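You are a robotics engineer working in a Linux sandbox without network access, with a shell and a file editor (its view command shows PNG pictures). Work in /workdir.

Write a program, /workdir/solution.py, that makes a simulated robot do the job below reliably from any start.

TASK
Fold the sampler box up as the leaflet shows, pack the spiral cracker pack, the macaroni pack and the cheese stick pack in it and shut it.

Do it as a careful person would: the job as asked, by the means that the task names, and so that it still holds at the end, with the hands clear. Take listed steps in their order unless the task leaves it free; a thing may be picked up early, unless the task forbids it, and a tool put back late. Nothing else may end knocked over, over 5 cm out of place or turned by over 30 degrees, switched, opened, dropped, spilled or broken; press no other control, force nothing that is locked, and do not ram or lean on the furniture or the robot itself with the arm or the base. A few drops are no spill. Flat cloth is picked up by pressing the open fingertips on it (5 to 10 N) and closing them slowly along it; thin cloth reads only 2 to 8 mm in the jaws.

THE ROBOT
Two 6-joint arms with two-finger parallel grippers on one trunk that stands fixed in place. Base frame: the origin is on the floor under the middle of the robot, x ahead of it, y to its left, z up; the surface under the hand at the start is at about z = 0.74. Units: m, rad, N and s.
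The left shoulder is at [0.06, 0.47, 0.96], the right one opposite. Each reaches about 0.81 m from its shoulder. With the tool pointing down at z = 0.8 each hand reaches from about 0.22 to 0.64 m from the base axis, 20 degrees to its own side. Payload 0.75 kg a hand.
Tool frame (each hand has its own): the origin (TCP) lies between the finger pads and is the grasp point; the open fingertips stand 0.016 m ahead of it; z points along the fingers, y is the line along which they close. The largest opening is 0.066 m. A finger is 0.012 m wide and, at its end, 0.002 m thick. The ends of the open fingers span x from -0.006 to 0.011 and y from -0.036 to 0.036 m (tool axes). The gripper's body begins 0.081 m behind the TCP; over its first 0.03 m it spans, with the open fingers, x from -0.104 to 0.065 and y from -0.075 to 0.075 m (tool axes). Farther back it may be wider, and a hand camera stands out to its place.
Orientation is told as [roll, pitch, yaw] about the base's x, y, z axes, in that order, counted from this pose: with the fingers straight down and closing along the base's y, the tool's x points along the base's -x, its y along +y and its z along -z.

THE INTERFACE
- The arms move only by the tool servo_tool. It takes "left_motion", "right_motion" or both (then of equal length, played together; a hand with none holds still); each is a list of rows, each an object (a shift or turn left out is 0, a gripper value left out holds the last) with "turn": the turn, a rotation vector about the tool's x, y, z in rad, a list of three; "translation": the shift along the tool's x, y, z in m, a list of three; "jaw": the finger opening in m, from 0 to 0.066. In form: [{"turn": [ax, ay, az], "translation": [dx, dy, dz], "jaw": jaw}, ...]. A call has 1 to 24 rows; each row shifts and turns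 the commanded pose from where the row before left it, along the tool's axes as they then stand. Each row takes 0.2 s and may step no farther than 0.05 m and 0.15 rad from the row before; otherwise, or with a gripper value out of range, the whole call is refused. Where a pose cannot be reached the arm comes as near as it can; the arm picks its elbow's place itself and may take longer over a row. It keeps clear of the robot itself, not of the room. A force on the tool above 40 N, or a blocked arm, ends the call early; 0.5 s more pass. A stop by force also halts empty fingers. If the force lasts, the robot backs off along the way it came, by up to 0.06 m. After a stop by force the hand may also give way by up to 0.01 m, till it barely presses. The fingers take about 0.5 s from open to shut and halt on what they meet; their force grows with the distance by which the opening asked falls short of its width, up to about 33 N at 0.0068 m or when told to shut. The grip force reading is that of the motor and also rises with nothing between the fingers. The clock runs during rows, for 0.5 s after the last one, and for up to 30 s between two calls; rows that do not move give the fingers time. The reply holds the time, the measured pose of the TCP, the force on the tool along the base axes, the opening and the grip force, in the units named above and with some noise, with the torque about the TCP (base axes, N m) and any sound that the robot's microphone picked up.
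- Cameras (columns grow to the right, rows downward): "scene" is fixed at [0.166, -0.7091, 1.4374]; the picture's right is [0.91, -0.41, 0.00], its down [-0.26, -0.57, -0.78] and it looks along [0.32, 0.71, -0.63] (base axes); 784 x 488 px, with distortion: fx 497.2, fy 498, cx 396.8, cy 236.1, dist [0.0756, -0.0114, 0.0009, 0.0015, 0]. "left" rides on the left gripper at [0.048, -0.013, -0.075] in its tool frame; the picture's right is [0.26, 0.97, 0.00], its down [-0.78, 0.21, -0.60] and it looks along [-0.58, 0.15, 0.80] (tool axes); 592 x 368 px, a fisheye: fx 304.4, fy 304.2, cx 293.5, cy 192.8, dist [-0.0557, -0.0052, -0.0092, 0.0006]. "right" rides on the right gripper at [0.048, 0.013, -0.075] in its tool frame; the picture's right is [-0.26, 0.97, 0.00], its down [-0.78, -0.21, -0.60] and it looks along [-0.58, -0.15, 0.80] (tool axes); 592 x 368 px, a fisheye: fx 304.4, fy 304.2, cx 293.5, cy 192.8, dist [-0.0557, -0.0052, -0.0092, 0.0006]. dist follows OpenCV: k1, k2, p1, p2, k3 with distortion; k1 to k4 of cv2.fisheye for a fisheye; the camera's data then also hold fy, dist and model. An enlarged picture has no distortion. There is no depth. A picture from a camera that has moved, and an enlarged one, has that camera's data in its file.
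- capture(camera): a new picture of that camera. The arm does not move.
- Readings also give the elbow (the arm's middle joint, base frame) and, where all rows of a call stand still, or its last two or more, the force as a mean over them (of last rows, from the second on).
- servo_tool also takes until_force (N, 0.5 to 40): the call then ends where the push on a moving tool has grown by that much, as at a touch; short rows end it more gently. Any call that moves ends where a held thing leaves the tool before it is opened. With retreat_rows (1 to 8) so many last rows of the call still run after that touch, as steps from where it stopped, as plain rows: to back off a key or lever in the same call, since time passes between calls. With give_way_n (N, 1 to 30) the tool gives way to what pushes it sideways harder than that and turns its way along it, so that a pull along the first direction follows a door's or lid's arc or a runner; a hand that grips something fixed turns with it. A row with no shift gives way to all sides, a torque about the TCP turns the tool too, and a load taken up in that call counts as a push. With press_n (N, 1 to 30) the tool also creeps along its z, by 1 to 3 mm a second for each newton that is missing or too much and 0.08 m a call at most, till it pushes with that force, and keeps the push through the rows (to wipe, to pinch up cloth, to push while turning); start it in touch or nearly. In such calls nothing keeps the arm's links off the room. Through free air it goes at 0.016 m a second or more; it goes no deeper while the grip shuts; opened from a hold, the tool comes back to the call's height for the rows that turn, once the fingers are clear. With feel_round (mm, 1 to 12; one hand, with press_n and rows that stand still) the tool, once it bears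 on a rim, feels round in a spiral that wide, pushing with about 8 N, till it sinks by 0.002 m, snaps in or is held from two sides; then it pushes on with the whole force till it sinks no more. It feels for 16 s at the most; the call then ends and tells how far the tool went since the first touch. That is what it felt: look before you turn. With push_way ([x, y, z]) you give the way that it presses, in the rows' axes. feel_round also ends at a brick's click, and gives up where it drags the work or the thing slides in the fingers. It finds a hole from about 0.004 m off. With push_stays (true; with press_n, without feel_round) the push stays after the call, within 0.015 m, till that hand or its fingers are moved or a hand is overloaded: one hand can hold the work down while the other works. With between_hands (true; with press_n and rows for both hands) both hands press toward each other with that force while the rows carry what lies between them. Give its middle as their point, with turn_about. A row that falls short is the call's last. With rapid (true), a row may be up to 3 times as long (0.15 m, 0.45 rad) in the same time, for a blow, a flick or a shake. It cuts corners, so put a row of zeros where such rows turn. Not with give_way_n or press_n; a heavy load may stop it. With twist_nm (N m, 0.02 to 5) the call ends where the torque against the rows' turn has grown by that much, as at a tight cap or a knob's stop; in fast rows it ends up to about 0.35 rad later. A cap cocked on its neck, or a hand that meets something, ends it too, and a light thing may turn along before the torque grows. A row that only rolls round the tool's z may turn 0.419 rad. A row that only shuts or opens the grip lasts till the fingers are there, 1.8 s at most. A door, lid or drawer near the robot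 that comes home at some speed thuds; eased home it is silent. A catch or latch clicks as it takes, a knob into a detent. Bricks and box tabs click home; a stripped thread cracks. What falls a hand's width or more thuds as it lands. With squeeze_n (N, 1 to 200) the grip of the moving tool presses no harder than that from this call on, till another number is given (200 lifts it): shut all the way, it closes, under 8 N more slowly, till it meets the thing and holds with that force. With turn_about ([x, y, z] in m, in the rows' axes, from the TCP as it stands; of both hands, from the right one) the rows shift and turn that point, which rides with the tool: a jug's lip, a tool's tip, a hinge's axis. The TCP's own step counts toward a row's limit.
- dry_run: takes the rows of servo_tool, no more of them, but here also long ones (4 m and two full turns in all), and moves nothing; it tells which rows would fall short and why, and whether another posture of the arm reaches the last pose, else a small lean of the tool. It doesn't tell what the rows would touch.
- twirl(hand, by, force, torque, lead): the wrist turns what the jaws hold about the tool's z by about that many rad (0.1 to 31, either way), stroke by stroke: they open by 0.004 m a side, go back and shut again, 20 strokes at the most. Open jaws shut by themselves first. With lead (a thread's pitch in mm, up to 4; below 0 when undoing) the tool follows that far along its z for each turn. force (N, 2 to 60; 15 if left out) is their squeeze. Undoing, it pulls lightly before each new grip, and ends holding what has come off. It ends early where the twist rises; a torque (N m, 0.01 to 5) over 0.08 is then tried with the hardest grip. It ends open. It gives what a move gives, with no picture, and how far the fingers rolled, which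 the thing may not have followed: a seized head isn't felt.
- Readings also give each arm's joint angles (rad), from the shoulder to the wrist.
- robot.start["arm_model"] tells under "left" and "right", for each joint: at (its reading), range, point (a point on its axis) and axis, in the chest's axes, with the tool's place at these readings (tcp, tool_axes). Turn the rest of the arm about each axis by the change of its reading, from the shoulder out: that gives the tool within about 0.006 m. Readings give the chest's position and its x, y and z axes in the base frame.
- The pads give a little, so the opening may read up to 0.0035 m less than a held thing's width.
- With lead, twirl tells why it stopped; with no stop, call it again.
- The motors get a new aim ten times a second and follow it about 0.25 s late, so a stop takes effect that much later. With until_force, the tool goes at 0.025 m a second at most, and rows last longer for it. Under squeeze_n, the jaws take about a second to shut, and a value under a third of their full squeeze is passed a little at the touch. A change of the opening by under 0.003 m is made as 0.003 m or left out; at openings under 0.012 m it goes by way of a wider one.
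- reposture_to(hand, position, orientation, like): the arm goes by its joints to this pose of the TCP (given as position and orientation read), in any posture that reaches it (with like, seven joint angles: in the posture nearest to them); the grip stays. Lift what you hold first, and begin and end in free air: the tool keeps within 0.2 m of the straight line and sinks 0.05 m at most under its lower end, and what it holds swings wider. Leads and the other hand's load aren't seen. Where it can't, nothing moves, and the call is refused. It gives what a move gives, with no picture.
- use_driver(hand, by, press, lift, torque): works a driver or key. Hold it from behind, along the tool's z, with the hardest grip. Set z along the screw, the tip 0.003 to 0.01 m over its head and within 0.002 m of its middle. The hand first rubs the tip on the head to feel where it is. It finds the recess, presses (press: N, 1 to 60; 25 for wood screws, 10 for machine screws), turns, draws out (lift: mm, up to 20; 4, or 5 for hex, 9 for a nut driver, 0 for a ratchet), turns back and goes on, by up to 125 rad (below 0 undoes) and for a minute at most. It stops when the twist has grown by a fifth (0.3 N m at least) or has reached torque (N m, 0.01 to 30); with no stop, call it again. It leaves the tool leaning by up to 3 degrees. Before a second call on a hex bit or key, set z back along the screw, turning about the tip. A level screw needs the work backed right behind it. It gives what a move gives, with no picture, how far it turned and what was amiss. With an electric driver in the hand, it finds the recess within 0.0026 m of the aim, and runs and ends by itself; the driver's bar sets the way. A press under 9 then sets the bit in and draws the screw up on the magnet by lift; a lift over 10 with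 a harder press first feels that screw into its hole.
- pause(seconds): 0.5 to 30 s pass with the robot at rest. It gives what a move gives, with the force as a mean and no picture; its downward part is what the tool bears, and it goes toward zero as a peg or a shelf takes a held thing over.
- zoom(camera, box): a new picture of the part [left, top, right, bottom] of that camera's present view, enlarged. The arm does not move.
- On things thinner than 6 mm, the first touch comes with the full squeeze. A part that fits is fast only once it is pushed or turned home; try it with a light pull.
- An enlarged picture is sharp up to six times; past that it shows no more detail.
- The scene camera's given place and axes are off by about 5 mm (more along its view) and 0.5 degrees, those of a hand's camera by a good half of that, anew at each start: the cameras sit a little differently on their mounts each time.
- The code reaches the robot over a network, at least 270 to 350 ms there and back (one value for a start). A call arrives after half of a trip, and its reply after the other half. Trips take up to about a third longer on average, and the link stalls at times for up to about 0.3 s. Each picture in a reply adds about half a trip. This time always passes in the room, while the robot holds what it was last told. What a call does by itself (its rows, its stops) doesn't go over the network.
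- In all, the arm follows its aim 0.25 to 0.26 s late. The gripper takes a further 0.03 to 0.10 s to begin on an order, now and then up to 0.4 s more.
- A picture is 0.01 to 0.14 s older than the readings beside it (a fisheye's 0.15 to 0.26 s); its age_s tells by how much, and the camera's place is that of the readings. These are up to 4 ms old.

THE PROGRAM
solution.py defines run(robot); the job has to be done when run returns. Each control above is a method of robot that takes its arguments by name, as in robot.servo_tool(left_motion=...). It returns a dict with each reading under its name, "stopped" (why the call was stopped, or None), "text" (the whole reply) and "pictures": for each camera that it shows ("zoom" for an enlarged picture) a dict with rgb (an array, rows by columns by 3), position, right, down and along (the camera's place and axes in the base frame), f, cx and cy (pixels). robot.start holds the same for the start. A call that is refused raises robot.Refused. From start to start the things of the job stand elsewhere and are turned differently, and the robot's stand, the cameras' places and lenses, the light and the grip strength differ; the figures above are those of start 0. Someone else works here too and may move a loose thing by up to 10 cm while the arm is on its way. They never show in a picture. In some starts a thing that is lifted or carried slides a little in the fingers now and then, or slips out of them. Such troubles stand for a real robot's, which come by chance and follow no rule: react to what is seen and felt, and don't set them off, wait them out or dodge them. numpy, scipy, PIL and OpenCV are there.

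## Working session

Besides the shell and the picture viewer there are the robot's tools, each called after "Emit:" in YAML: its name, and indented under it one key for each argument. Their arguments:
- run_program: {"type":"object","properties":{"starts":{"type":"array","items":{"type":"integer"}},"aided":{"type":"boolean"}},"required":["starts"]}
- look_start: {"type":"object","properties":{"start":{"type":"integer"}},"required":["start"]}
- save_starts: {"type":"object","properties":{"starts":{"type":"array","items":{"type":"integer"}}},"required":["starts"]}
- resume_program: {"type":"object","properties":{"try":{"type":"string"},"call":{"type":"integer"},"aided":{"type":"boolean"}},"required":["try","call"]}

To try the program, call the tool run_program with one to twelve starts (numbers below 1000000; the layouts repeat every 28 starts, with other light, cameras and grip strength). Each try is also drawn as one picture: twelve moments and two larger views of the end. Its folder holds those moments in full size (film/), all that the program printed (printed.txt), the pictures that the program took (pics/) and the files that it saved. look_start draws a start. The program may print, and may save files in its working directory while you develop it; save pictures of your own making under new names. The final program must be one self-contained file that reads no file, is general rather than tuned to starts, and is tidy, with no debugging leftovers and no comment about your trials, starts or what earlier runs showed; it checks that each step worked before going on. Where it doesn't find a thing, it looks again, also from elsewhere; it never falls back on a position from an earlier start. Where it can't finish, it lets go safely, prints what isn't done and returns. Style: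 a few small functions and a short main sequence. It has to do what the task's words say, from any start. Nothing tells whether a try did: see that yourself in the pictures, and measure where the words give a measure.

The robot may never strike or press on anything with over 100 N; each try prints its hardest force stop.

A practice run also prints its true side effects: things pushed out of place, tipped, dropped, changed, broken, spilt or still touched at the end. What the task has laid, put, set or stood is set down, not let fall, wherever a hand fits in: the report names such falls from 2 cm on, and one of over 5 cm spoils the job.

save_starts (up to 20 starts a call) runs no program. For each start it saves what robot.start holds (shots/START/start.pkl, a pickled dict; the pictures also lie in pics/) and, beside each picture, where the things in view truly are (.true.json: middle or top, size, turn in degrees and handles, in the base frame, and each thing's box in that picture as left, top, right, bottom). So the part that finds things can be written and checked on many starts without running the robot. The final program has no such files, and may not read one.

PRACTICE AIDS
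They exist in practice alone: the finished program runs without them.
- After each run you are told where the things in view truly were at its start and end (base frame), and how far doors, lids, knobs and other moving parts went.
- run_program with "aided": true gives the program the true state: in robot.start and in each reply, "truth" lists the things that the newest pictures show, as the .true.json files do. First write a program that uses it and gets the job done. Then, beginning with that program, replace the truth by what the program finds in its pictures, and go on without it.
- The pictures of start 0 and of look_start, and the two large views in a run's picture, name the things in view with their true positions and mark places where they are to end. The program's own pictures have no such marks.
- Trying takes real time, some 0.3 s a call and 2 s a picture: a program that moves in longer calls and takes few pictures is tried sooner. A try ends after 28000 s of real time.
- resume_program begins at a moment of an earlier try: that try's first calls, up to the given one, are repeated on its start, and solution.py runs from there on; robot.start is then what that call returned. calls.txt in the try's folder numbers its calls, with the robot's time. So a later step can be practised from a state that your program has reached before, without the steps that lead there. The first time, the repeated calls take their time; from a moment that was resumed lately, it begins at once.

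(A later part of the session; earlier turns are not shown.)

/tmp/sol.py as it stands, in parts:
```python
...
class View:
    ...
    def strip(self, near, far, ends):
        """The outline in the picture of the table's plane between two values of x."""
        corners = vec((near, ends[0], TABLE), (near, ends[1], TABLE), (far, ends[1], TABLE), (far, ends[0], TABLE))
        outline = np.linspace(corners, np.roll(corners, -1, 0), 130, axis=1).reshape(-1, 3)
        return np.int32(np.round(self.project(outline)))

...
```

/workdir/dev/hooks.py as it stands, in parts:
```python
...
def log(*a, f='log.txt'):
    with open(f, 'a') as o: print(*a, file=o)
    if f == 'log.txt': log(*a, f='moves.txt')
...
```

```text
truly, at the start (base frame, m): sampler box middle [0.401, -0.022, 0.741], turned 144.0 degrees; spiral cracker pack middle [0.484, 0.327, 0.754], turned -79.0 degrees; sampler box inside top [0.4, -0.024, 0.743], turned 144.0 degrees; macaroni pack middle [0.341, 0.204, 0.754], turned 148.0 degrees; cheese stick pack middle [0.385, -0.392, 0.754], turned -139.0 degrees; sampler box back wall middle [0.337, -0.109, 0.741], turned to -0.0 degrees (shut 90.0, open 0.0); sampler box right front ear middle [0.375, 0.131, 0.741], turned to -0.0 degrees (shut 90.0, open 0.0); sampler box right back ear middle [0.248, -0.042, 0.741], turned to 0.0 degrees (shut 90.0, open 0.0); sampler box right side middle [0.311, 0.044, 0.741], turned to 0.0 degrees (shut 90.0, open 0.0); sampler box lid middle [0.277, -0.191, 0.741], turned to -0.0 degrees (shut 90.0, open 0.0); sampler box left back ear middle [0.428, -0.175, 0.741], turned to 0.0 degrees (shut 90.0, open 0.0); sampler box right lid wing middle [0.193, -0.133, 0.741], turned to 0.0 degrees (shut 90.0, open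 0.0); sampler box left side middle [0.491, -0.089, 0.741], turned to -0.0 degrees (shut 90.0, open 0.0); sampler box left lid wing middle [0.357, -0.254, 0.741], turned to 0.0 degrees (shut 90.0, open 0.0); sampler box front wall middle [0.465, 0.064, 0.741], turned to -0.0 degrees (shut 90.0, open 0.0); sampler box wall top middle [0.482, 0.087, 0.741], turned to -0.0 degrees (shut 90.0, open 0.0)
truly, at the end (base frame, m): sampler box middle [0.401, -0.022, 0.741], turned 144.0 degrees; spiral cracker pack middle [0.483, 0.328, 0.754], turned -80.0 degrees; sampler box inside top [0.4, -0.024, 0.743], turned 144.0 degrees; macaroni pack middle [0.339, 0.204, 0.754], turned 149.0 degrees; cheese stick pack middle [0.385, -0.393, 0.754], turned -139.0 degrees; sampler box lid flap middle [0.219, -0.269, 0.741], turned to 0.0 degrees (shut 90.0, open 0.0); sampler box left lid wing middle [0.357, -0.254, 0.741], turned to 0.0 degrees (shut 90.0, open 0.0); sampler box lid middle [0.277, -0.191, 0.741], turned to -0.0 degrees (shut 90.0, open 0.0); sampler box left back ear middle [0.428, -0.175, 0.741], turned to 0.0 degrees (shut 90.0, open 0.0); sampler box right front ear middle [0.375, 0.131, 0.741], turned to -0.0 degrees (shut 90.0, open 0.0); sampler box right lid wing middle [0.193, -0.133, 0.741], turned to 0.0 degrees (shut 90.0, open 0.0); sampler box back wall middle [0.337, -0.109, 0.741], turned to -0.0 degrees (shut 90.0, open 0.0)
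truly, parts that move: sampler box back wall turns from 90 (shut) to 0 (open) degrees: -0 at the start, -0 to -0 on the way, -0 at the end; sampler box right front ear turns from 90 (shut) to 0 (open) degrees: -0 at the start, -0 to -0 on the way, -0 at the end; sampler box right back ear turns from 90 (shut) to 0 (open) degrees: 0 at the start, 0 to 0 on the way, 0 at the end; sampler box right side turns from 90 (shut) to 0 (open) degrees: 0 at the start, 0 to 0 on the way, 0 at the end; sampler box lid turns from 90 (shut) to 0 (open) degrees: -0 at the start, -0 to -0 on the way, -0 at the end; sampler box left back ear turns from 90 (shut) to 0 (open) degrees: 0 at the start, 0 to 0 on the way, 0 at the end; sampler box right lid wing turns from 90 (shut) to 0 (open) degrees: 0 at the start, 0 to 0 on the way, 0 at the end; sampler box left side turns from 90 (shut) to 0 (open) degrees: -0 at the start, -0 to -0 on the way, -0 at the end
done

start 110: the program ran to its end; ended at 303 s after 130 calls; force stops 0; side effects: none; picture: runs/076_start110/film.png
truly, at the start (base frame, m): sampler box middle [0.395, 0.062, 0.741], turned -175.0 degrees; spiral cracker pack middle [0.607, 0.319, 0.754], turned -70.0 degrees; sampler box inside top [0.395, 0.06, 0.743], turned -175.0 degrees; macaroni pack middle [0.513, 0.374, 0.754], turned 180.0 degrees; cheese stick pack middle [0.405, -0.398, 0.754], turned -97.0 degrees; sampler box right back ear middle [0.294, -0.055, 0.741], turned to 0.0 degrees (shut 90.0, open 0.0); sampler box right side middle [0.284, 0.052, 0.741], turned to 0.0 degrees (shut 90.0, open 0.0); sampler box right lid wing middle [0.314, -0.159, 0.741], turned to 0.0 degrees (shut 90.0, open 0.0); sampler box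 back wall middle [0.405, -0.045, 0.741], turned to -0.0 degrees (shut 90.0, open 0.0); sampler box inner wall middle [0.38, 0.226, 0.741], turned to -0.0 degrees (shut 90.0, open 0.0); sampler box wall top middle [0.383, 0.198, 0.741], turned to -0.0 degrees (shut 90.0, open 0.0); sampler box front wall middle [0.385, 0.169, 0.741], turned to -0.0 degrees (shut 90.0, open 0.0); sampler box lid middle [0.415, -0.146, 0.741], turned to 0.0 degrees (shut 90.0, open 0.0); sampler box right front ear middle [0.274, 0.159, 0.741], turned to -0.0 degrees (shut 90.0, open 0.0); sampler box left front ear middle [0.497, 0.179, 0.741], turned to -0.0 degrees (shut 90.0, open 0.0); sampler box leaflet middle [0.623, -0.002, 0.89], turned -88.0 degrees
truly, at the end (base frame, m): sampler box middle [0.395, 0.062, 0.741], turned -175.0 degrees; spiral cracker pack middle [0.603, 0.315, 0.754], turned -71.0 degrees; sampler box inside top [0.395, 0.06, 0.743], turned -175.0 degrees; macaroni pack middle [0.513, 0.374, 0.754], turned 179.0 degrees; cheese stick pack middle [0.407, -0.398, 0.754], turned -96.0 degrees; sampler box inner wall middle [0.38, 0.226, 0.741], turned to -0.0 degrees (shut 90.0, open 0.0); sampler box lid flap middle [0.424, -0.243, 0.741], turned to 0.0 degrees (shut 90.0, open 0.0); sampler box wall top middle [0.383, 0.198, 0.741], turned to -0.0 degrees (shut 90.0, open 0.0); sampler box right front ear middle [0.274, 0.159, 0.741], turned to -0.0 degrees (shut 90.0, open 0.0); sampler box right lid wing middle [0.314, -0.159, 0.741], turned to 0.0 degrees (shut 90.0, open 0.0); sampler box front wall middle [0.385, 0.169, 0.741], turned to -0.0 degrees (shut 90.0, open 0.0); sampler box lid middle [0.415, -0.146, 0.741], turned to 0.0 degrees (shut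 90.0, open 0.0); sampler box left front ear middle [0.497, 0.179, 0.741], turned to -0.0 degrees (shut 90.0, open 0.0)
truly, parts that move: sampler box right back ear turns from 90 (shut) to 0 (open) degrees: 0 at the start, 0 to 0 on the way, 0 at the end; sampler box right side turns from 90 (shut) to 0 (open) degrees: 0 at the start, 0 to 0 on the way, 0 at the end; sampler box right lid wing turns from 90 (shut) to 0 (open) degrees: 0 at the start, 0 to 0 on the way, 0 at the end; sampler box back wall turns from 90 (shut) to 0 (open) degrees: -0 at the start, -0 to -0 on the way, -0 at the end; sampler box inner wall turns from 90 (shut) to 0 (open) degrees: -0 at the start, -0 to -0 on the way, -0 at the end; sampler box wall top turns from 90 (shut) to 0 (open) degrees: -0 at the start, -0 to -0 on the way, -0 at the end; sampler box front wall turns from 90 (shut) to 0 (open) degrees: -0 at the start, -0 to -0 on the way, -0 at the end; sampler box lid turns from 90 (shut) to 0 (open) degrees: 0 at the start, 0 to 0 on the way, 0 at the end
done

start 111: the program ran to its end; ended at 278 s after 123 calls; force stops 0; side effects: none; picture: runs/076_start111/film.png
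truly, at the start (base frame, m): sampler box middle [0.477, -0.015, 0.741], turned -178.0 degrees; spiral cracker pack middle [0.449, 0.251, 0.754], turned 140.0 degrees; sampler box inside top [0.477, -0.017, 0.743], turned -178.0 degrees; macaroni pack middle [0.691, 0.204, 0.754], turned 102.0 degrees; cheese stick pack middle [0.573, -0.386, 0.754], turned -72.0 degrees; sampler box right front ear middle [0.361, 0.089, 0.741], turned to -0.0 degrees (shut 90.0, open 0.0); sampler box inner wall middle [0.471, 0.15, 0.741], turned to -0.0 degrees (shut 90.0, open 0.0); sampler box wall top middle [0.472, 0.121, 0.741], turned to -0.0 degrees (shut 90.0, open 0.0); sampler box front wall middle [0.473, 0.092, 0.741], turned to -0.0 degrees (shut 90.0, open 0.0); sampler box right back ear middle [0.368, -0.125, 0.741], turned to 0.0 degrees (shut 90.0, open 0.0); sampler box right lid wing middle [0.382, -0.231, 0.741], turned to 0.0 degrees (shut 90.0, open 0.0); sampler box right side middle [0.365, -0.019, 0.741], turned to -0.0 degrees (shut 90.0, open 0.0); sampler box back wall middle [0.48, -0.122, 0.741], turned to -0.0 degrees (shut 90.0, open 0.0); sampler box lid middle [0.484, -0.224, 0.741], turned to 0.0 degrees (shut 90.0, open 0.0); sampler box left front ear middle [0.585, 0.096, 0.741], turned to -0.0 degrees (shut 90.0, open 0.0); sampler box lid flap middle [0.487, -0.321, 0.741], turned to 0.0 degrees (shut 90.0, open 0.0)
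truly, at the end (base frame, m): sampler box middle [0.477, -0.015, 0.741], turned -178.0 degrees; spiral cracker pack middle [0.449, 0.253, 0.754], turned 138.0 degrees; sampler box inside top [0.477, -0.017, 0.743], turned -178.0 degrees; macaroni pack middle [0.692, 0.208, 0.754], turned 103.0 degrees; cheese stick pack middle [0.572, -0.386, 0.754], turned -73.0 degrees; sampler box right lid wing middle [0.382, -0.231, 0.741], turned to 0.0 degrees (shut 90.0, open 0.0); sampler box lid flap middle [0.487, -0.321, 0.741], turned to 0.0 degrees (shut 90.0, open 0.0); sampler box lid middle [0.484, -0.224, 0.741], turned to 0.0 degrees (shut 90.0, open 0.0); sampler box right back ear middle [0.368, -0.125, 0.741], turned to 0.0 degrees (shut 90.0, open 0.0); sampler box inner wall middle [0.471, 0.15, 0.741], turned to -0.0 degrees (shut 90.0, open 0.0); sampler box right front ear middle [0.361, 0.089, 0.741], turned to -0.0 degrees (shut 90.0, open 0.0); sampler box wall top middle [0.472, 0.121, 0.741], turned to -0.0 degrees (shut 90.0, open 0.0); sampler box left lid wing middle [0.585, -0.224, 0.741], turned to 0.0 degrees (shut 90.0, open 0.0); sampler box back wall middle [0.48, -0.122, 0.741], turned to -0.0 degrees (shut 90.0, open 0.0)
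truly, parts that move: sampler box right front ear turns from 90 (shut) to 0 (open) degrees: -0 at the start, -0 to -0 on the way, -0 at the end; sampler box inner wall turns from 90 (shut) to 0 (open) degrees: -0 at the start, -0 to -0 on the way, -0 at the end; sampler box wall top turns from 90 (shut) to 0 (open) degrees: -0 at the start, -0 to -0 on the way, -0 at the end; sampler box front wall turns from 90 (shut) to 0 (open) degrees: -0 at the start, -0 to -0 on the way, -0 at the end; sampler box right back ear turns from 90 (shut) to 0 (open) degrees: 0 at the start, 0 to 0 on the way, 0 at the end; sampler box right lid wing turns from 90 (shut) to 0 (open) degrees: 0 at the start, 0 to 0 on the way, 0 at the end; sampler box right side turns from 90 (shut) to 0 (open) degrees: -0 at the start, -0 to -0 on the way, -0 at the end; sampler box back wall turns from 90 (shut) to 0 (open) degrees: -0 at the start, -0 to -0 on the way, -0 at the end
done
```

```bash
cd /workdir; for d in runs/076_start*; do echo "== ${d:9} $(grep '  rel' $d/log.txt | grep -v ' end ' | awk '{ if ($5=="unseen") printf "- "; else {gsub(/[][.]/,""); printf "%s,%s,%s/%s ", $5,$6,$7,$9} }')"; grep -v "^[0-9]* \(find\|tour\)\|gauge\|  rel\|^END" $d/log.txt | cut -c1-150 | head -5; done
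```

```text
== start100 
  MOVED 70 spiral cracker pack tour:1835<traced<<module> [0.519 0.246 0.754] [0.521 0.245 0.826] 0 seen at 69
  MOVED 71 spiral cracker pack travel:384<tour<traced [0.521 0.245 0.826] [0.397 0.148 0.842] 32 seen at 70
  MOVED 73 spiral cracker pack travel:384<tour<traced [0.397 0.149 0.842] [0.52  0.248 0.831] -32 seen at 72
  MOVED 74 spiral cracker pack travel:384<tour<traced [0.52  0.248 0.831] [0.397 0.149 0.842] 32 seen at 73
  MOVED 76 spiral cracker pack travel:384<tour<traced [0.397 0.149 0.842] [0.522 0.248 0.833] -32 seen at 75
== start101 
  MOVED 64 spiral cracker pack tour:1835<traced<<module> [0.602 0.347 0.754] [0.604 0.346 0.828] 0 seen at 63
  MOVED 65 spiral cracker pack travel:384<tour<traced [0.604 0.346 0.828] [0.395 0.154 0.846] -62 seen at 64
  MOVED 67 spiral cracker pack travel:384<tour<traced [0.395 0.155 0.846] [0.603 0.347 0.827] 62 seen at 66
  MOVED 68 spiral cracker pack travel:384<tour<traced [0.603 0.347 0.827] [0.392 0.154 0.84 ] -62 seen at 67
  MOVED 70 spiral cracker pack travel:384<tour<traced [0.392 0.154 0.84 ] [0.603 0.35  0.826] 62 seen at 69
== start102 
  pack 57 spiral find_pack:984 err [-14.9   2.8   0. ] 44.2 0.59
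  MOVED 69 spiral cracker pack tour:1835<traced<<module> [0.579 0.352 0.754] [0.579 0.353 0.828] 0 seen at 68
  MOVED 70 spiral cracker pack travel:384<tour<traced [0.579 0.353 0.828] [0.405 0.149 0.844] -74 seen at 69
  MOVED 72 spiral cracker pack travel:384<tour<traced [0.405 0.149 0.844] [0.581 0.352 0.832] 74 seen at 71
  MOVED 73 spiral cracker pack travel:384<tour<traced [0.581 0.352 0.832] [0.402 0.148 0.842] -74 seen at 72
== start103 
  MOVED 75 spiral cracker pack tour:1835<traced<<module> [0.65  0.25  0.754] [0.647 0.251 0.826] 0 seen at 74
  MOVED 76 spiral cracker pack travel:384<tour<traced [0.647 0.251 0.826] [0.4   0.154 0.842] -34 seen at 75
  MOVED 78 spiral cracker pack travel:384<tour<traced [0.399 0.154 0.843] [0.649 0.252 0.832] 35 seen at 77
  MOVED 79 spiral cracker pack travel:384<tour<traced [0.649 0.252 0.832] [0.399 0.151 0.84 ] -35 seen at 78
  MOVED 81 spiral cracker pack travel:384<tour<traced [0.398 0.151 0.84 ] [0.649 0.248 0.826] 34 seen at 80
== start104 
  MOVED 61 spiral cracker pack tour:1835<traced<<module> [0.635 0.332 0.754] [0.635 0.332 0.826] 0 seen at 60
  MOVED 62 spiral cracker pack travel:384<tour<traced [0.635 0.332 0.826] [0.402 0.151 0.844] 105 seen at 61
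  MOVED 64 spiral cracker pack travel:384<tour<traced [0.401 0.151 0.844] [0.636 0.333 0.83 ] -105 seen at 63
  MOVED 65 spiral cracker pack travel:384<tour<traced [0.636 0.333 0.83 ] [0.402 0.151 0.847] 105 seen at 64
  MOVED 67 spiral cracker pack travel:384<tour<traced [0.402 0.151 0.847] [0.635 0.331 0.832] -105 seen at 66
== start105 
  MOVED 76 spiral cracker pack tour:1835<traced<<module> [0.45  0.159 0.754] [0.45  0.159 0.827] 0 seen at 75
  MOVED 77 spiral cracker pack travel:384<tour<traced [0.45  0.159 0.827] [0.408 0.151 0.84 ] -202 seen at 76
  MOVED 80 spiral cracker pack travel:384<tour<traced [0.396 0.151 0.843] [0.441 0.156 0.834] 202 seen at 79
  MOVED 82 spiral cracker pack travel:384<tour<traced [0.451 0.158 0.832] [0.409 0.152 0.839] -202 seen at 81
  MOVED 85 spiral cracker pack travel:384<tour<traced [0.397 0.153 0.842] [0.44  0.155 0.834] 203 seen at 84
== start106 
  MOVED 78 spiral cracker pack tour:1835<traced<<module> [0.452 0.465 0.754] [0.454 0.467 0.829] -360 seen at 77
  MOVED 79 spiral cracker pack travel:384<tour<traced [0.454 0.467 0.829] [0.4   0.148 0.843] 270 seen at 78
  MOVED 81 spiral cracker pack travel:384<tour<traced [0.4   0.148 0.843] [0.453 0.465 0.83 ] 90 seen at 80
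  MOVED 82 spiral cracker pack travel:384<tour<traced [0.453 0.465 0.83 ] [0.401 0.149 0.844] -90 seen at 81
  MOVED 84 spiral cracker pack travel:384<tour<traced [0.401 0.148 0.844] [0.452 0.465 0.829] 90 seen at 83
== start107 
  pack 80 macaro find_pack:984 err [ 4.9 20.2  0. ] 2.8 0.60
  MOVED 90 spiral cracker pack tour:1835<traced<<module> [0.597 0.328 0.754] [0.599 0.326 0.828] 0 seen at 89
  MOVED 91 spiral cracker pack travel:384<tour<traced [0.599 0.326 0.828] [0.399 0.151 0.839] 268 seen at 90
  MOVED 93 spiral cracker pack travel:384<tour<traced [0.399 0.151 0.839] [0.598 0.328 0.832] -268 seen at 92
  MOVED 94 spiral cracker pack travel:384<tour<traced [0.598 0.328 0.832] [0.397 0.152 0.838] 268 seen at 93
== start108 
  MOVED 65 spiral cracker pack tour:1835<traced<<module> [0.552 0.273 0.754] [0.552 0.271 0.827] 0 seen at 64
  MOVED 66 spiral cracker pack travel:384<tour<traced [0.552 0.271 0.827] [0.416 0.162 0.84 ] 156 seen at 65
  MOVED 67 spiral cracker pack travel:384<tour<traced [0.416 0.162 0.84 ] [0.396 0.153 0.842] 20 seen at 66
  MOVED 69 spiral cracker pack travel:384<tour<traced [0.396 0.153 0.842] [0.54  0.254 0.833] -156 seen at 68
  MOVED 70 spiral cracker pack travel:384<tour<traced [0.54  0.254 0.833] [0.554 0.271 0.831] -20 seen at 69
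== start109 
  MOVED 68 spiral cracker pack tour:1835<traced<<module> [0.483 0.33  0.754] [0.483 0.33  0.828] 0 seen at 67
  MOVED 69 spiral cracker pack travel:384<tour<traced [0.483 0.33  0.828] [0.408 0.166 0.841] 157 seen at 68
  MOVED 72 spiral cracker pack travel:384<tour<traced [0.399 0.154 0.842] [0.477 0.308 0.829] -151 seen at 71
  MOVED 73 spiral cracker pack travel:384<tour<traced [0.477 0.308 0.829] [0.483 0.33  0.828] -20 seen at 72
  MOVED 74 spiral cracker pack travel:384<tour<traced [0.483 0.33  0.828] [0.407 0.165 0.841] 157 seen at 73
== start110 
  MOVED 69 spiral cracker pack tour:1835<traced<<module> [0.609 0.315 0.754] [0.605 0.315 0.825] 0 seen at 68
  MOVED 70 spiral cracker pack travel:384<tour<traced [0.605 0.315 0.825] [0.417 0.16  0.852] 148 seen at 69
  MOVED 71 spiral cracker pack travel:384<tour<traced [0.417 0.16  0.852] [0.403 0.15  0.843] 12 seen at 70
  MOVED 73 spiral cracker pack travel:384<tour<traced [0.403 0.15  0.842] [0.59  0.299 0.841] -148 seen at 72
  MOVED 74 spiral cracker pack travel:384<tour<traced [0.59  0.299 0.841] [0.605 0.318 0.827] -12 seen at 73
== start111 
  MOVED 65 spiral cracker pack tour:1835<traced<<module> [0.449 0.252 0.754] [0.449 0.25  0.829] 0 seen at 64
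  MOVED 66 spiral cracker pack travel:384<tour<traced [0.449 0.25  0.829] [0.399 0.151 0.844] -50 seen at 65
  MOVED 68 spiral cracker pack travel:384<tour<traced [0.399 0.151 0.843] [0.449 0.252 0.828] 50 seen at 67
  MOVED 69 spiral cracker pack travel:384<tour<traced [0.449 0.252 0.828] [0.399 0.151 0.844] -50 seen at 68
  MOVED 71 spiral cracker pack travel:384<tour<traced [0.399 0.15  0.844] [0.448 0.252 0.83 ] 50 seen at 70awk: cmd. line:1: error: invalid collating element: /[][.]/
awk: cmd. line:1: error: invalid collating element: /[][.]/
awk: cmd. line:1: error: invalid collating element: /[][.]/
awk: cmd. line:1: error: invalid collating element: /[][.]/
awk: cmd. line:1: error: invalid collating element: /[][.]/
awk: cmd. line:1: error: invalid collating element: /[][.]/
awk: cmd. line:1: error: invalid collating element: /[][.]/
awk: cmd. line:1: error: invalid collating element: /[][.]/
awk: cmd. line:1: error: invalid collating element: /[][.]/
awk: cmd. line:1: error: invalid collating element: /[][.]/
awk: cmd. line:1: error: invalid collating element: /[][.]/
awk: cmd. line:1: error: invalid collating element: /[][.]/
```

```bash
cd /workdir && python3 - <<'E'
import glob,re
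for d in sorted(glob.glob('runs/076_start*')):
    o=[];ev=[]
    for l in open(d+'/log.txt'):
        m=re.match(r'  rel (\d+) (\w+) (\w+) \[(.*)\] tilt (\S+)',l)
        if m and m[3] in('shut','back'): o.append(('|' if m[3]=='shut' else '')+','.join(str(int(float(x))) for x in m[4].split())+('' if m[5]=='0' else 't'+m[5]))
        if 'TROUBLE' in l or 'MOVED' in l and 'tour:' not in l and 'travel:384<tour' not in l and 'set_down' not in l or l.startswith('  pack'): ev.append(l.strip()[:130])
    print(d[9:],' '.join(o)); [print('    ',e) for e in ev[:5]]
E
```

```text
start100 |-2,1,-4 -2,1,-4t1 -3,2,-4t1 |-3,1,-3 -3,1,-4t1 -3,2,-3t1 |0,1,-1 1,0,-1 1,0,-1t1
start101 |1,0,-3 2,0,2t1 2,0,2t1 |-2,0,-2 0,1,-3 0,1,5t3 |-4,0,-1 -3,-1,-1 -3,-2,-1
start102 |2,-1,0 0,-2,-1 1,-1,0t1 |-3,0,-4 -3,0,-4 -3,0,-4 |-3,0,-1 -4,1,-1 -4,0,-1
     pack 57 spiral find_pack:984 err [-14.9   2.8   0. ] 44.2 0.59
start103 |3,1,0 3,0,0 3,0,1t1 |-2,0,-4 -3,0,-4 -2,0,-5 |1,-1,-3 2,-1,-3 2,-1,-2
start104 |0,2,-5 1,2,-5 -1,2,-5 |0,2,-2 1,2,-2 0,2,-1 |-1,0,-5 -1,0,-5 0,0,-5t1
     MOVED 76 macaroni pack pick_up:1246<tour<traced [0.457 0.359 0.754] [0.471 0.423 0.754] -3 seen at 75
start105 |1,-2,-4 1,-1,-4 0,-1,-4 |1,-2,-4 0,-2,-3 0,-3,-3 |3,2,-4 3,1,-4 3,0,-4
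     MOVED 123 cheese stick pack pick_up:1246<tour<traced [ 0.469 -0.445  0.754] [ 0.492 -0.477  0.754] -3 seen at 122
     MOVED 124 cheese stick pack settle:395<pick_up<tour [ 0.492 -0.477  0.754] [ 0.514 -0.508  0.754] -6 seen at 123
start106 |1,0,-3 1,0,-3 1,1,-2 |1,0,-1 1,0,-2 0,0,-2 |-1,3,-2 -1,2,-2 -1,2,-2
start107 |0,2,3 1,1,2 0,2,2 |-1,1,-2 -1,-1,0t3 -2,0,0t3 |-2,0,-3 -2,0,-2t1 -1,0,0t1
     pack 80 macaro find_pack:984 err [ 4.9 20.2  0. ] 2.8 0.60
start108 |1,0,-2 1,0,-1 1,0,0 |-1,-1,-3 -1,0,-2 -2,-1,-3 |-1,1,-2 -2,0,-1 -1,0,-1t1
     MOVED 82 macaroni pack travel:384<pick_up<tour [0.387 0.375 0.754] [0.326 0.378 0.754] -1 seen at 81
     MOVED 83 macaroni pack travel:384<pick_up<tour [0.326 0.378 0.754] [0.303 0.38  0.754] 0 seen at 82
start109 |-1,-1,-1 -1,-2,-2 -1,-1,0 |0,1,-3 1,1,-3 1,0,-4 |1,0,-4 3,0,-5 2,0,-4
start110 |-7,2,3 -7,1,2t1 -7,2,3t1 |1,0,-2 1,-1,-1 1,0,-1t1 |-2,0,-4 -2,0,-5 -2,0,-4
start111 |-3,1,-4 -2,1,-4 -2,1,-4t1 |2,3,2 3,1,1 1,3,1 |2,0,0 2,0,0t1 2,0,0t1
```

```bash
cd /workdir && wc -l src/*.py && cat dev/mk.sh && cat src/1_model.py src/2_robot.py
```

```text
  195 src/1_model.py
  274 src/2_robot.py
  390 src/3_vision.py
  346 src/4_moves.py
  487 src/5_steps.py
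 1692 total
#!/bin/bash
# dev/mk.sh 'aid_box=1,aid_pack=1' [run-prefix step]...  -> solution.py with hooks
cd /workdir; r=""; conf=$1; shift; ps=""
while [ -n "$1" ]; do p=$(ls -d /workdir/runs/$1* | head -1)/step$(printf %02d $2).pkl; ps="$ps${ps:+:}$p"; python3 -c "import pickle;print('$p','call',pickle.load(open('$p','rb'))['D']['n'])"; shift 2; done
[ -n "$ps" ] && r=",resume='$ps'"
{ cat src/[0-9]_*.py; echo; echo "CONF = dict($conf$r)"; cat dev/hooks.py; cat dev/extra.py 2>/dev/null; } > solution.py; python3 -c "import ast;ast.parse(open('/workdir/solution.py').read())"
"""Fold the sampler box up as its leaflet shows, pack the three snack packs in it and shut it.

Poses are 4x4 matrices in metres; a hand's pose is that of its fingertips.  Points on the box and jaw openings
are in millimetres and crease angles in degrees.  In the box's frame u runs across it, away from the robot,
v toward its front wall and z up.

Card springs back to about 0.6 of the angle it was held at, so every wall is bent well past upright.  The lid has
no catch: its flap is left springy and holds it shut from inside the front wall.
"""
from contextlib import suppress

import cv2
import numpy as np
from numpy import radians
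from numpy.linalg import inv, norm
from scipy.spatial.distance import cdist
from scipy.spatial.transform import Rotation

TABLE = 0.74
TIP = 0.016
U, V, Z = np.eye(3)
DOWN = np.diag([-1.0, 1.0, -1.0])


class Trouble(Exception):
    """A step did not come out as it should."""


def require(condition, trouble):
    if not condition:
        raise Trouble(trouble)


# ---------------------------------------------------------------------------------------------- geometry

def vec(*values):
    return np.array(values, float)


def unit(v):
    return v / norm(v)


def polar(degrees):
    return vec(np.cos(radians(degrees)), np.sin(radians(degrees)))


def rotation(turn):
    return cv2.Rodrigues(np.asarray(turn, float))[0]


def spin(degrees):
    return rotation(Z * radians(degrees))


def lean(u=0, v=0):
    """The fingers' direction when the wrist leans by these angles toward +u and +v."""
    return unit(vec(-np.tan(radians(u)), -np.tan(radians(v)), -1))


def axes(z, y):
    y = unit(y - z * (y @ z))
    return np.column_stack([np.cross(y, z), y, z])


def rigid(position, R=np.eye(3)):
    T = np.eye(4)
    T[:3, :3], T[:3, 3] = R, position
    return T


def about(point, turn):
    R = rotation(turn)
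    return rigid(point - R @ point, R)


def apply(T, points):
    return np.asarray(points) @ T[:3, :3].T + T[:3, 3]


def gap(T, S):
    """The shift and turn that lead from pose S to pose T."""
    return np.r_[T[:3, 3] - S[:3, 3], Rotation.from_matrix(T[:3, :3] @ S[:3, :3].T).as_rotvec()]


def nudge(T, step):
    return rigid(T[:3, 3] + step[:3], rotation(step[3:]) @ T[:3, :3])


def moved(T, z, along=vec(0, 0, 0)):
    """Pose T raised by z and shifted by along, in millimetres."""
    return rigid(T[:3, 3] + (along + z * Z) / 1000, T[:3, :3])


def lying(place, height=0.0):
    """The pose of a thing that lies on the table at place = (x, y, yaw in radians)."""
    return rigid(vec(place[0], place[1], TABLE + height), rotation(Z * place[2]))


def grid(*ranges):
    return np.stack(np.meshgrid(*ranges, indexing='ij'), -1).astype(float)


# ---------------------------------------------------------------------------------------------- the things

def mirrored(outline):
    return [(-u, v) for u, v in outline[::-1]]


def symmetric(half):
    return half + mirrored(half)


SIDE = [(86.5, -78.4), (138, -78.4), (138, 78.4), (86.5, 78.4)]
FRONT_EAR = [(89.5, 78.4), (136.1, 78.4), (136.1, 117.3), (126, 138), (89.5, 138)]
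BACK_EAR = [(89.5, -137), (126, -137), (136.1, -117), (136.1, -78.4), (89.5, -78.4)]
WING = [(82.6, -279.3), (125.3, -262.8), (125.3, -186.3), (119, -173.3), (112, -161.2), (103, -149.8),
        (91, -140.6), (82.6, -139.5)]
INNER = [(83.3, 139.5), (80.4, 188.4), (64, 188.4), (63, 191.4), (31, 191.4), (30, 188.4)]
PANELS = {  # parent, a point on the crease, the crease's axis, counter-clockwise outline on the flat blank
    'base': (None, (0, 0), (1, 0), symmetric([(86.5, -81.5), (86.5, 81.5)])),
    'far side': ('base', (86.5, 0), (0, -1), SIDE),
    'near side': ('base', (-86.5, 0), (0, 1), mirrored(SIDE)),
    'far front ear': ('far side', (0, 78.4), (1, 0), FRONT_EAR),
    'near front ear': ('near side', (0, 78.4), (1, 0), mirrored(FRONT_EAR)),
    'far back ear': ('far side', (0, -78.4), (-1, 0), BACK_EAR),
    'near back ear': ('near side', (0, -78.4), (-1, 0), mirrored(BACK_EAR)),
    'front wall': ('base', (0, 81.5), (1, 0), symmetric([(86.5, 81.5), (86.5, 132.5)])),
    'wall top': ('front wall', (0, 132.5), (1, 0), symmetric([(83.3, 132.5), (83.3, 139.5)])),
    'inner wall': ('wall top', (0, 139.5), (1, 0), symmetric(INNER)),
    'back wall': ('base', (0, -81.5), (-1, 0), symmetric([(86.5, -132.5), (86.5, -81.5)])),
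    'lid': ('back wall', (0, -132.5), (-1, 0), symmetric([(82.6, -286), (82.6, -132.5)])),
    'far wing': ('lid', (82, 0), (0, -1), WING),
    'near wing': ('lid', (-82, 0), (0, 1), mirrored(WING)),
    'flap': ('lid', (0, -285.6), (-1, 0), symmetric([(65.5, -328.5), (77.4, -286)])),
}
CREASES = list(PANELS)[1:]
OUTWARD = {'far': 1, 'near': -1}
WORK_Y = 0.034  # where both hands reach every crease
PACK_V = -9
LABELS = {  # each label's chroma less the table's, how far it may be off, and how bright it may be
    'spiral cracker pack': ((0.5, -0.12), 0.16, 0.6),
    'macaroni pack': ((1.15, -0.05), 0.42, 0.8),
    'cheese stick pack': ((0.3, -1.25), 0.5, 2.5),
}
PACK_POINTS = grid(np.linspace(-19, 19, 3), np.linspace(-52, 52, 7), [0, 28]).reshape(-1, 3) / 1000


def chain(name):
    """A panel and the panels that it hangs on."""
    return [name] + chain(PANELS[name][0]) if name else []


def folded(name, angles):
    """The transform that takes a panel's points from the flat blank to the folded box."""
    parent, point, axis, _ = PANELS[name]
    if parent is None:
        return np.eye(4)
    return folded(parent, angles) @ about(vec(*point, 1.5), vec(*axis, 0) * radians(angles.get(name, 0)))


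def panel_point(name, angles, *point):
    return apply(folded(name, angles), vec(*point))


def rim(outline, spacing=5):
    """Points all round an outline with their outward normals, and which of them lie clear of its corners."""
    points, normals, clear = [], [], []
    for a, b in zip(np.array(outline), np.roll(outline, -1, 0)):
        length, (tu, tv) = norm(b - a), unit(b - a)
        for d in np.linspace(0, length, int(length / spacing) + 1, endpoint=False):
            points.append((a[0] + tu * d, a[1] + tv * d, 0))
            normals.append((tv, -tu, 0))
            clear.append(3 < d < length - 3)
    return np.array(points), np.array(normals), np.array(clear)


RIMS = {name: rim(panel[3]) for name, panel in PANELS.items()}


def panel_pose(place, angles, name):
    """The transform from a panel's points on the flat blank (mm) to the room (m)."""
    return lying(place) @ np.diag([0.001, 0.001, 0.001, 1]) @ folded(name, angles)


def box_points(place, angles):
    """Points spread over all panels."""
    spread = []
    for name, (points, _, _) in RIMS.items():
        middle = points.mean(0)
        rings = [middle + (points[::every] - middle) * size for size, every in ((1, 2), (0.7, 4), (0.35, 8))]
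        spread.append(apply(panel_pose(place, angles, name), np.vstack(rings) + 3 * Z))
    return np.vstack(spread)


# ---------------------------------------------------------------------------------------------- the robot

STIFFNESS = vec(90, 165, 185, 60, 135, 28)
STICTION = vec(4.2, 10.8, 8.7, 4, 3, 5) / 1000
JOINTS = [0, 1, 3, 4, 5, 6]
HAND_BODY = [((-22, -75, -125), (22, 75, -91)), ((20, -30, -112), (66, 30, -80)),
             ((-108, -25, -160), (0, 25, -107)), ((-32, -30, -230), (32, 30, -125))]
BLOCK_POINTS = grid([0, 0.5, 1], np.linspace(0, 1, 5), [0, 1]).reshape(-1, 3)


class Arm:
    """One arm: its kinematics, corrected by calibration, and its moves."""

    def __init__(self, rig, name, start):
        model, chest = start['arm_model'][name], np.array(start['chest position'])
        self.rig, self.name, self.side = rig, name, 1 if name == 'left' else -1
        self.zero = np.array(model['at'])[JOINTS]
        self.limits = (np.array(model['range'])[JOINTS] + (0.05, -0.05)).T
        self.limits[0, 2] = 0.3  # the elbow stays bent
        self.points = np.array(model['point'])[JOINTS] + chest
        self.axes = np.array([unit(np.array(model['axis'][j])) for j in JOINTS])
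        self.tool = rigid(model['tcp'] + chest, Rotation.from_matrix(np.transpose(model['tool_axes'])).as_matrix())
        self.errors = np.zeros(18)  # joint offsets, the pose of the arm's foot, the pose of its camera
        self.holds = self.load = None  # where it pins the box; points of the pack that it carries
        self.read(start)
        self.restart(self.q, np.zeros(3))

    @property
    def other(self):
        return self.rig.right if self.side > 0 else self.rig.left

    def read(self, reply):
        value = lambda key: reply[f'{self.name}_{key}']
        self.q = np.array(value('joint angles'))[JOINTS]
        self.reading = rigid(value('position'), Rotation.from_euler('xyz', value('orientation')).as_matrix() @ DOWN)
        self.force = np.array(reply.get(f'{self.name}_mean force', value('ft_force')))
        self.width, self.grip = 1000 * value('gripper_width'), value('grasp_force')

    def restart(self, aim, push, strain=0):
        """Take the present readings, with that strain in the joints, as the state that the robot now commands."""
        self.sent, self.aim, self.push = self.q + strain, aim, push
        self.command = self.forward(self.sent)[0] @ inv(self.forward(self.q)[0]) @ self.reading
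        self.bias, self.heading = np.zeros((2, 6))

    def strain(self, q, force):
        """How far beyond q the soft joints have to be aimed for the fingertips to push with that force."""
        T, joint_axes, joint_points = self.forward(q, self.errors)
        return np.cross(joint_axes, apply(T, TIP * Z) - joint_points) @ force / STIFFNESS

    def forward(self, q, errors=None):
        """The TCP's pose and the joints' axes and points: as read, or with errors as they truly are."""
        R, t, joint_axes, joint_points = np.eye(3), np.zeros(3), [], []
        if errors is not None:
            q, R = q + errors[:6], rotation(errors[9:12])
            t = self.points[1] - R @ self.points[1] + errors[6:9]
        for axis, point, angle in zip(self.axes, self.points, q - self.zero):
            joint_axes.append(R @ axis)
            joint_points.append(R @ point + t)
            turn = rotation(axis * angle)
            t, R = t + R @ (point - turn @ point), R @ turn
        return rigid(t, R) @ self.tool, np.array(joint_axes), np.array(joint_points)

    def tip(self, q=None):
        return self.forward(self.q if q is None else q, self.errors)[0] @ rigid(TIP * Z)

    def inverse(self, T, q, weight=0.2):
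        """Joint angles near q for the fingertip pose T, and the shift and turn by which they miss it."""
        weights = np.repeat([1, weight], 3)
        for _ in range(40):
            S, joint_axes, joint_points = self.forward(q, self.errors)
            tip = apply(S, TIP * Z)
            miss = np.r_[T[:3, 3] - tip, cv2.Rodrigues(T[:3, :3] @ S[:3, :3].T)[0].ravel()]
            J = (np.c_[np.cross(joint_axes, tip - joint_points), joint_axes] * weights).T
            solve = lambda J: np.linalg.solve(J.T @ J + 2e-5 * np.eye(6), J.T @ (miss * weights))
            step = solve(J)
            step = solve(J * ~((q <= self.limits[0]) & (step < 0) | (q >= self.limits[1]) & (step > 0)))
            if np.abs(step).max() < 2e-4:
                break
            q = np.clip(q + step * min(1, 0.4 / np.abs(step).max()), *self.limits)
        return q, miss

    def posture(self, T):
        """Joint angles for T with the wrist unflipped, or None."""
        if norm(apply(T, -0.2 * Z) - self.points[1]) < 0.66:
            for roll in (0, -2, 2):
                q, miss = self.inverse(T, vec(0.7, 0.6, 1.4, 0, 0.9, roll))
                if norm(miss) < 0.003 and q[4] > 0:
                    return q
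        return None

    def at_ease(self, T, room=0.012, jaw=66, things=None):
        """Joint angles for T if it lies well within reach and has that much room, or None."""
        q = self.posture(T)
        if q is None or not 0.45 < q[2] < 2.5 or q[4] < 0.3 or abs(q[3]) > 1.5 or abs(q[5]) > 2.8:
            return None
        return q if self.clearance(q, jaw, things) > room else None

    def blocks(self, jaw):
        """Low and high corners of blocks that enclose the hand, in the fingertips' frame."""
        blocks = HAND_BODY + ([] if self.load is None else [(1000 * self.load.min(0), 1000 * self.load.max(0))])
        for depth in (10, 30, 50, 70, 90):
            x, y = min(5 + 0.27 * depth, 25), jaw / 2 + min(2 + 0.4 * depth, 26)
            blocks.append(((-x, -y, -depth), (x, y, min(0, 20 - depth))))
        return np.array(blocks) / 1000

    def body(self, q, jaw):
        """Points on the hand, points along the forearm, and a function for the hand's distance from points."""
        T, _, joints = self.forward(q, self.errors)
        T = T @ rigid(TIP * Z)
        low, high = self.blocks(jaw).transpose(1, 0, 2)

        def distance(points):
            local = apply(inv(T), points)[:, None]
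            return norm(np.maximum(0, np.maximum(low - local, local - high)), axis=2).min()

        hand = apply(T, (low[:, None] + BLOCK_POINTS * (high - low)[:, None]).reshape(-1, 3))
        return hand, np.linspace(joints[2], joints[4], 8), distance

    def clearance(self, q, jaw=66, things=None):
        """The arm's distance from the room, the robot's stand, the other arm and, if given, the table and things."""
        hand, forearm, distance = self.body(q, jaw)
        other_hand, other_forearm, other_distance = self.other.body(self.other.q, self.other.width)
        gaps = [self.rig.room(hand).min(), self.rig.room(forearm).min() - 0.04,
                np.maximum(hand[:, 0] - 0.185, hand[:, 2] - 0.84).min(),
                distance(other_hand) - 0.008, other_distance(hand) - 0.008,
                distance(other_forearm) - 0.043, other_distance(forearm) - 0.043,
                norm(forearm[:, None] - other_forearm, axis=2).min() - 0.078]
        if things is not None:
            gaps += [distance(things), hand[:, 2].min() - TABLE - 0.02]
        return min(gaps)

    def between(self, start, end):
        """Joint rows from start to end, each short enough for one row of servo_tool."""
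        count = 1
        while True:
            rows = np.linspace(start, end, count + 1)
            poses = [self.forward(q)[0] for q in rows]
            steps = np.array([gap(a, b) for a, b in zip(poses, poses[1:])])
            excess = max(norm(steps[:, :3], axis=1).max() / 0.032, norm(steps[:, 3:], axis=1).max() / 0.115,
                         np.abs(end - start).max() / count / 0.2)
            if excess <= 1:
                return list(rows[1:])
            count = max(count + 1, int(count * excess))

    def plan(self, way, step=28):
        """Joint rows along straight lines through way points: a pose, (pose, jaw) or (pose, jaw, force).

        The force is a vector, or a number for straight down.
        """
        q, S, push, rows = self.aim, self.tip(self.aim), self.push, []
        for point in way:
            T, jaw, force = (point, None, 0) if isinstance(point, np.ndarray) else (*point, 0)[:3]
            force, leg = -force * Z if np.isscalar(force) else force, gap(T, S)
            count = int(np.ceil(max(1, norm(leg[:3]) * 1000 / step, norm(leg[3:]) / 0.11, norm(force - push) / 10)))
            for share in np.arange(1, count + 1) / count:
                q, miss = self.inverse(nudge(S, leg * share), q, 0.04)
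                require(norm(miss[3:]) < 0.15, f'a pose is out of the {self.name} arm\'s reach')
                rows.append((q + self.bias + self.strain(q, push + (force - push) * share), jaw))
            S, push = T, force
        self.aim, self.push = q, push
        return rows

    def row(self, q, jaw):
        """The servo_tool row to q, overshot by each joint's friction."""
        self.heading = np.clip(self.heading + (q - self.sent) / 0.002, -1, 1)
        T = self.forward(q + STICTION * self.heading)[0]
        step = gap(inv(self.command) @ T, np.eye(4))
        step /= max(1, norm(step[:3]) / 0.049, norm(step[3:]) / 0.148)
        self.command, self.sent = self.command @ nudge(np.eye(4), step), q
        row = {'translation': step[:3].tolist(), 'turn': step[3:].tolist()}
        return row if jaw is None else {**row, 'jaw': float(jaw) / 1000}

    def go(self, way, step=28, **options):
        self.rig.play({self: self.plan(way, step)}, **options)

    def travel(self, T, jaw=None):
        """Move through free air to T, by that one of a few routes which keeps best clear of everything."""
        end, things, up, routes = self.posture(T), self.rig.things(), vec(0, -0.35, 0.2, 0, 0.15, 0), []
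        require(end is not None, f'a pose is out of the {self.name} arm\'s reach')
        for via in ([], [(self.aim + end) / 2 + 0.6 * up], *([self.aim + k * up, end + k * up] for k in (0.6, 1.3, 2))):
            corners = [self.aim, *via, end]
            rows = sum((self.between(a, b) for a, b in zip(corners, corners[1:])), [])
            risk = sum(max(0, 0.02 - self.clearance(q, max(self.width, jaw or 0), things)) ** 2 for q in rows[:-1])
            routes.append((risk + 2e-6 * len(rows), rows))
            if risk < 1e-5:
                break
        rows = min(routes, key=lambda route: route[0])[1]
        self.aim, self.push = end, np.zeros(3)
        self.rig.play({self: [(q + self.bias, jaw) for q in rows + rows[-1:]]})
        self.bias = self.bias + 0.3 * np.clip(self.aim - self.q, -0.04, 0.04)

    def settle(self, within=1.2):
        """Correct the command till the readings agree with the aim."""
        for _ in range(3):
            miss = gap(self.tip(self.aim), self.tip())
            if norm(miss[:3]) * 1000 < within and norm(miss[3:]) < 0.015:
                break
            change = 0.8 * np.clip(self.aim - self.q, -0.04, 0.04)
            self.bias = self.bias + change
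            self.rig.play({self: [(self.sent + change, None)]})


class Rig:
    """The robot and what it knows of the table, the box and the packs."""

    def __init__(self, robot):
        self.robot, self.clicks = robot, 0
        self.left, self.right = self.arms = [Arm(self, name, robot.start) for name in ('left', 'right')]
        self.colours = {}  # the table's colour in each camera
        self.edge = self.ends = self.leaflet = None  # the table's near edge and ends; the leaflet's foot and ends
        self.place, self.angles, self.doubts = None, dict.fromkeys(CREASES, 0.0), dict.fromkeys(CREASES, 0.0)
        self.packs, self.packed = {}, set()

    @property
    def box(self):
        return lying(self.place)

    def pose(self, point, z, y, jaw=0):
        """The hand pose in the box's frame that has the finger on the +y side at point."""
        R = axes(z, y)
        return self.box @ rigid((vec(*point) - R[:, 1] * jaw / 2) / 1000, R)

    def expect(self, angles, doubt=40):
        """Note the angles at which creases should now come to rest, and by how much they may be off.

        With a doubt of 1 they are measured anew only if the box cannot be made out, with 0 never.
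        """
        self.angles.update(angles)
        self.doubts.update(dict.fromkeys(angles, doubt))

    def things(self):
        return np.vstack([box_points(self.place, self.angles)] + [apply(T, PACK_POINTS) for T in self.packs.values()])

    def room(self, points):
        """How far points lie from the leaflet and from the wall behind the table."""
        x, y, z = points.T
        foot, right, left = self.leaflet
        sheet = np.maximum(foot - 0.005 + 0.25 * np.minimum(z - TABLE, 0.35) - x, np.maximum(y - left, right - y))
        return np.minimum(sheet, self.edge + 0.435 - x)

    def take(self, reply):
        self.clicks += reply['text'].count('click')
        for arm in self.arms:
            arm.read(reply)
        return reply

    def pause(self, seconds):
        self.take(self.robot.pause(seconds=seconds))

    def play(self, plans, **options):
        """Send each arm's joint rows, together."""
        rows = {}
        for arm, plan in plans.items():
            starts = [arm.sent] + [q for q, _ in plan]
            rows[arm] = [(p, jaw) for start, (q, jaw) in zip(starts, plan) for p in arm.between(start, q)]
        count = max(map(len, rows.values()))
        rows = {arm: plan + plan[-1:] * (count - len(plan)) for arm, plan in rows.items()}
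        for first in range(0, count, 24):
            motion = {f'{arm.name}_motion': [arm.row(*r) for r in plan[first:first + 24]] for arm, plan in rows.items()}
            reply = self.take(self.robot.servo_tool(**motion, **options))
            stopped = reply['stopped']
            if stopped and 'left the tool' in stopped:
                done = first + int(stopped.split('row ')[1].split()[0]) - 1
                for arm in self.arms:
                    rows[arm] = [(q - arm.bias, jaw) for q, jaw in rows.get(arm, [])[done:] or [(arm.sent, None)]]
                    arm.restart(arm.aim, arm.push)
                return self.play(rows, **options)
            if stopped or 'short' in reply['text']:
                for arm in self.arms if stopped else rows:
                    push = np.zeros(3) if stopped else -arm.force
                    arm.restart(arm.q, push, arm.strain(arm.q, push))
                raise Trouble(stopped or 'an arm fell short of its pose')
```

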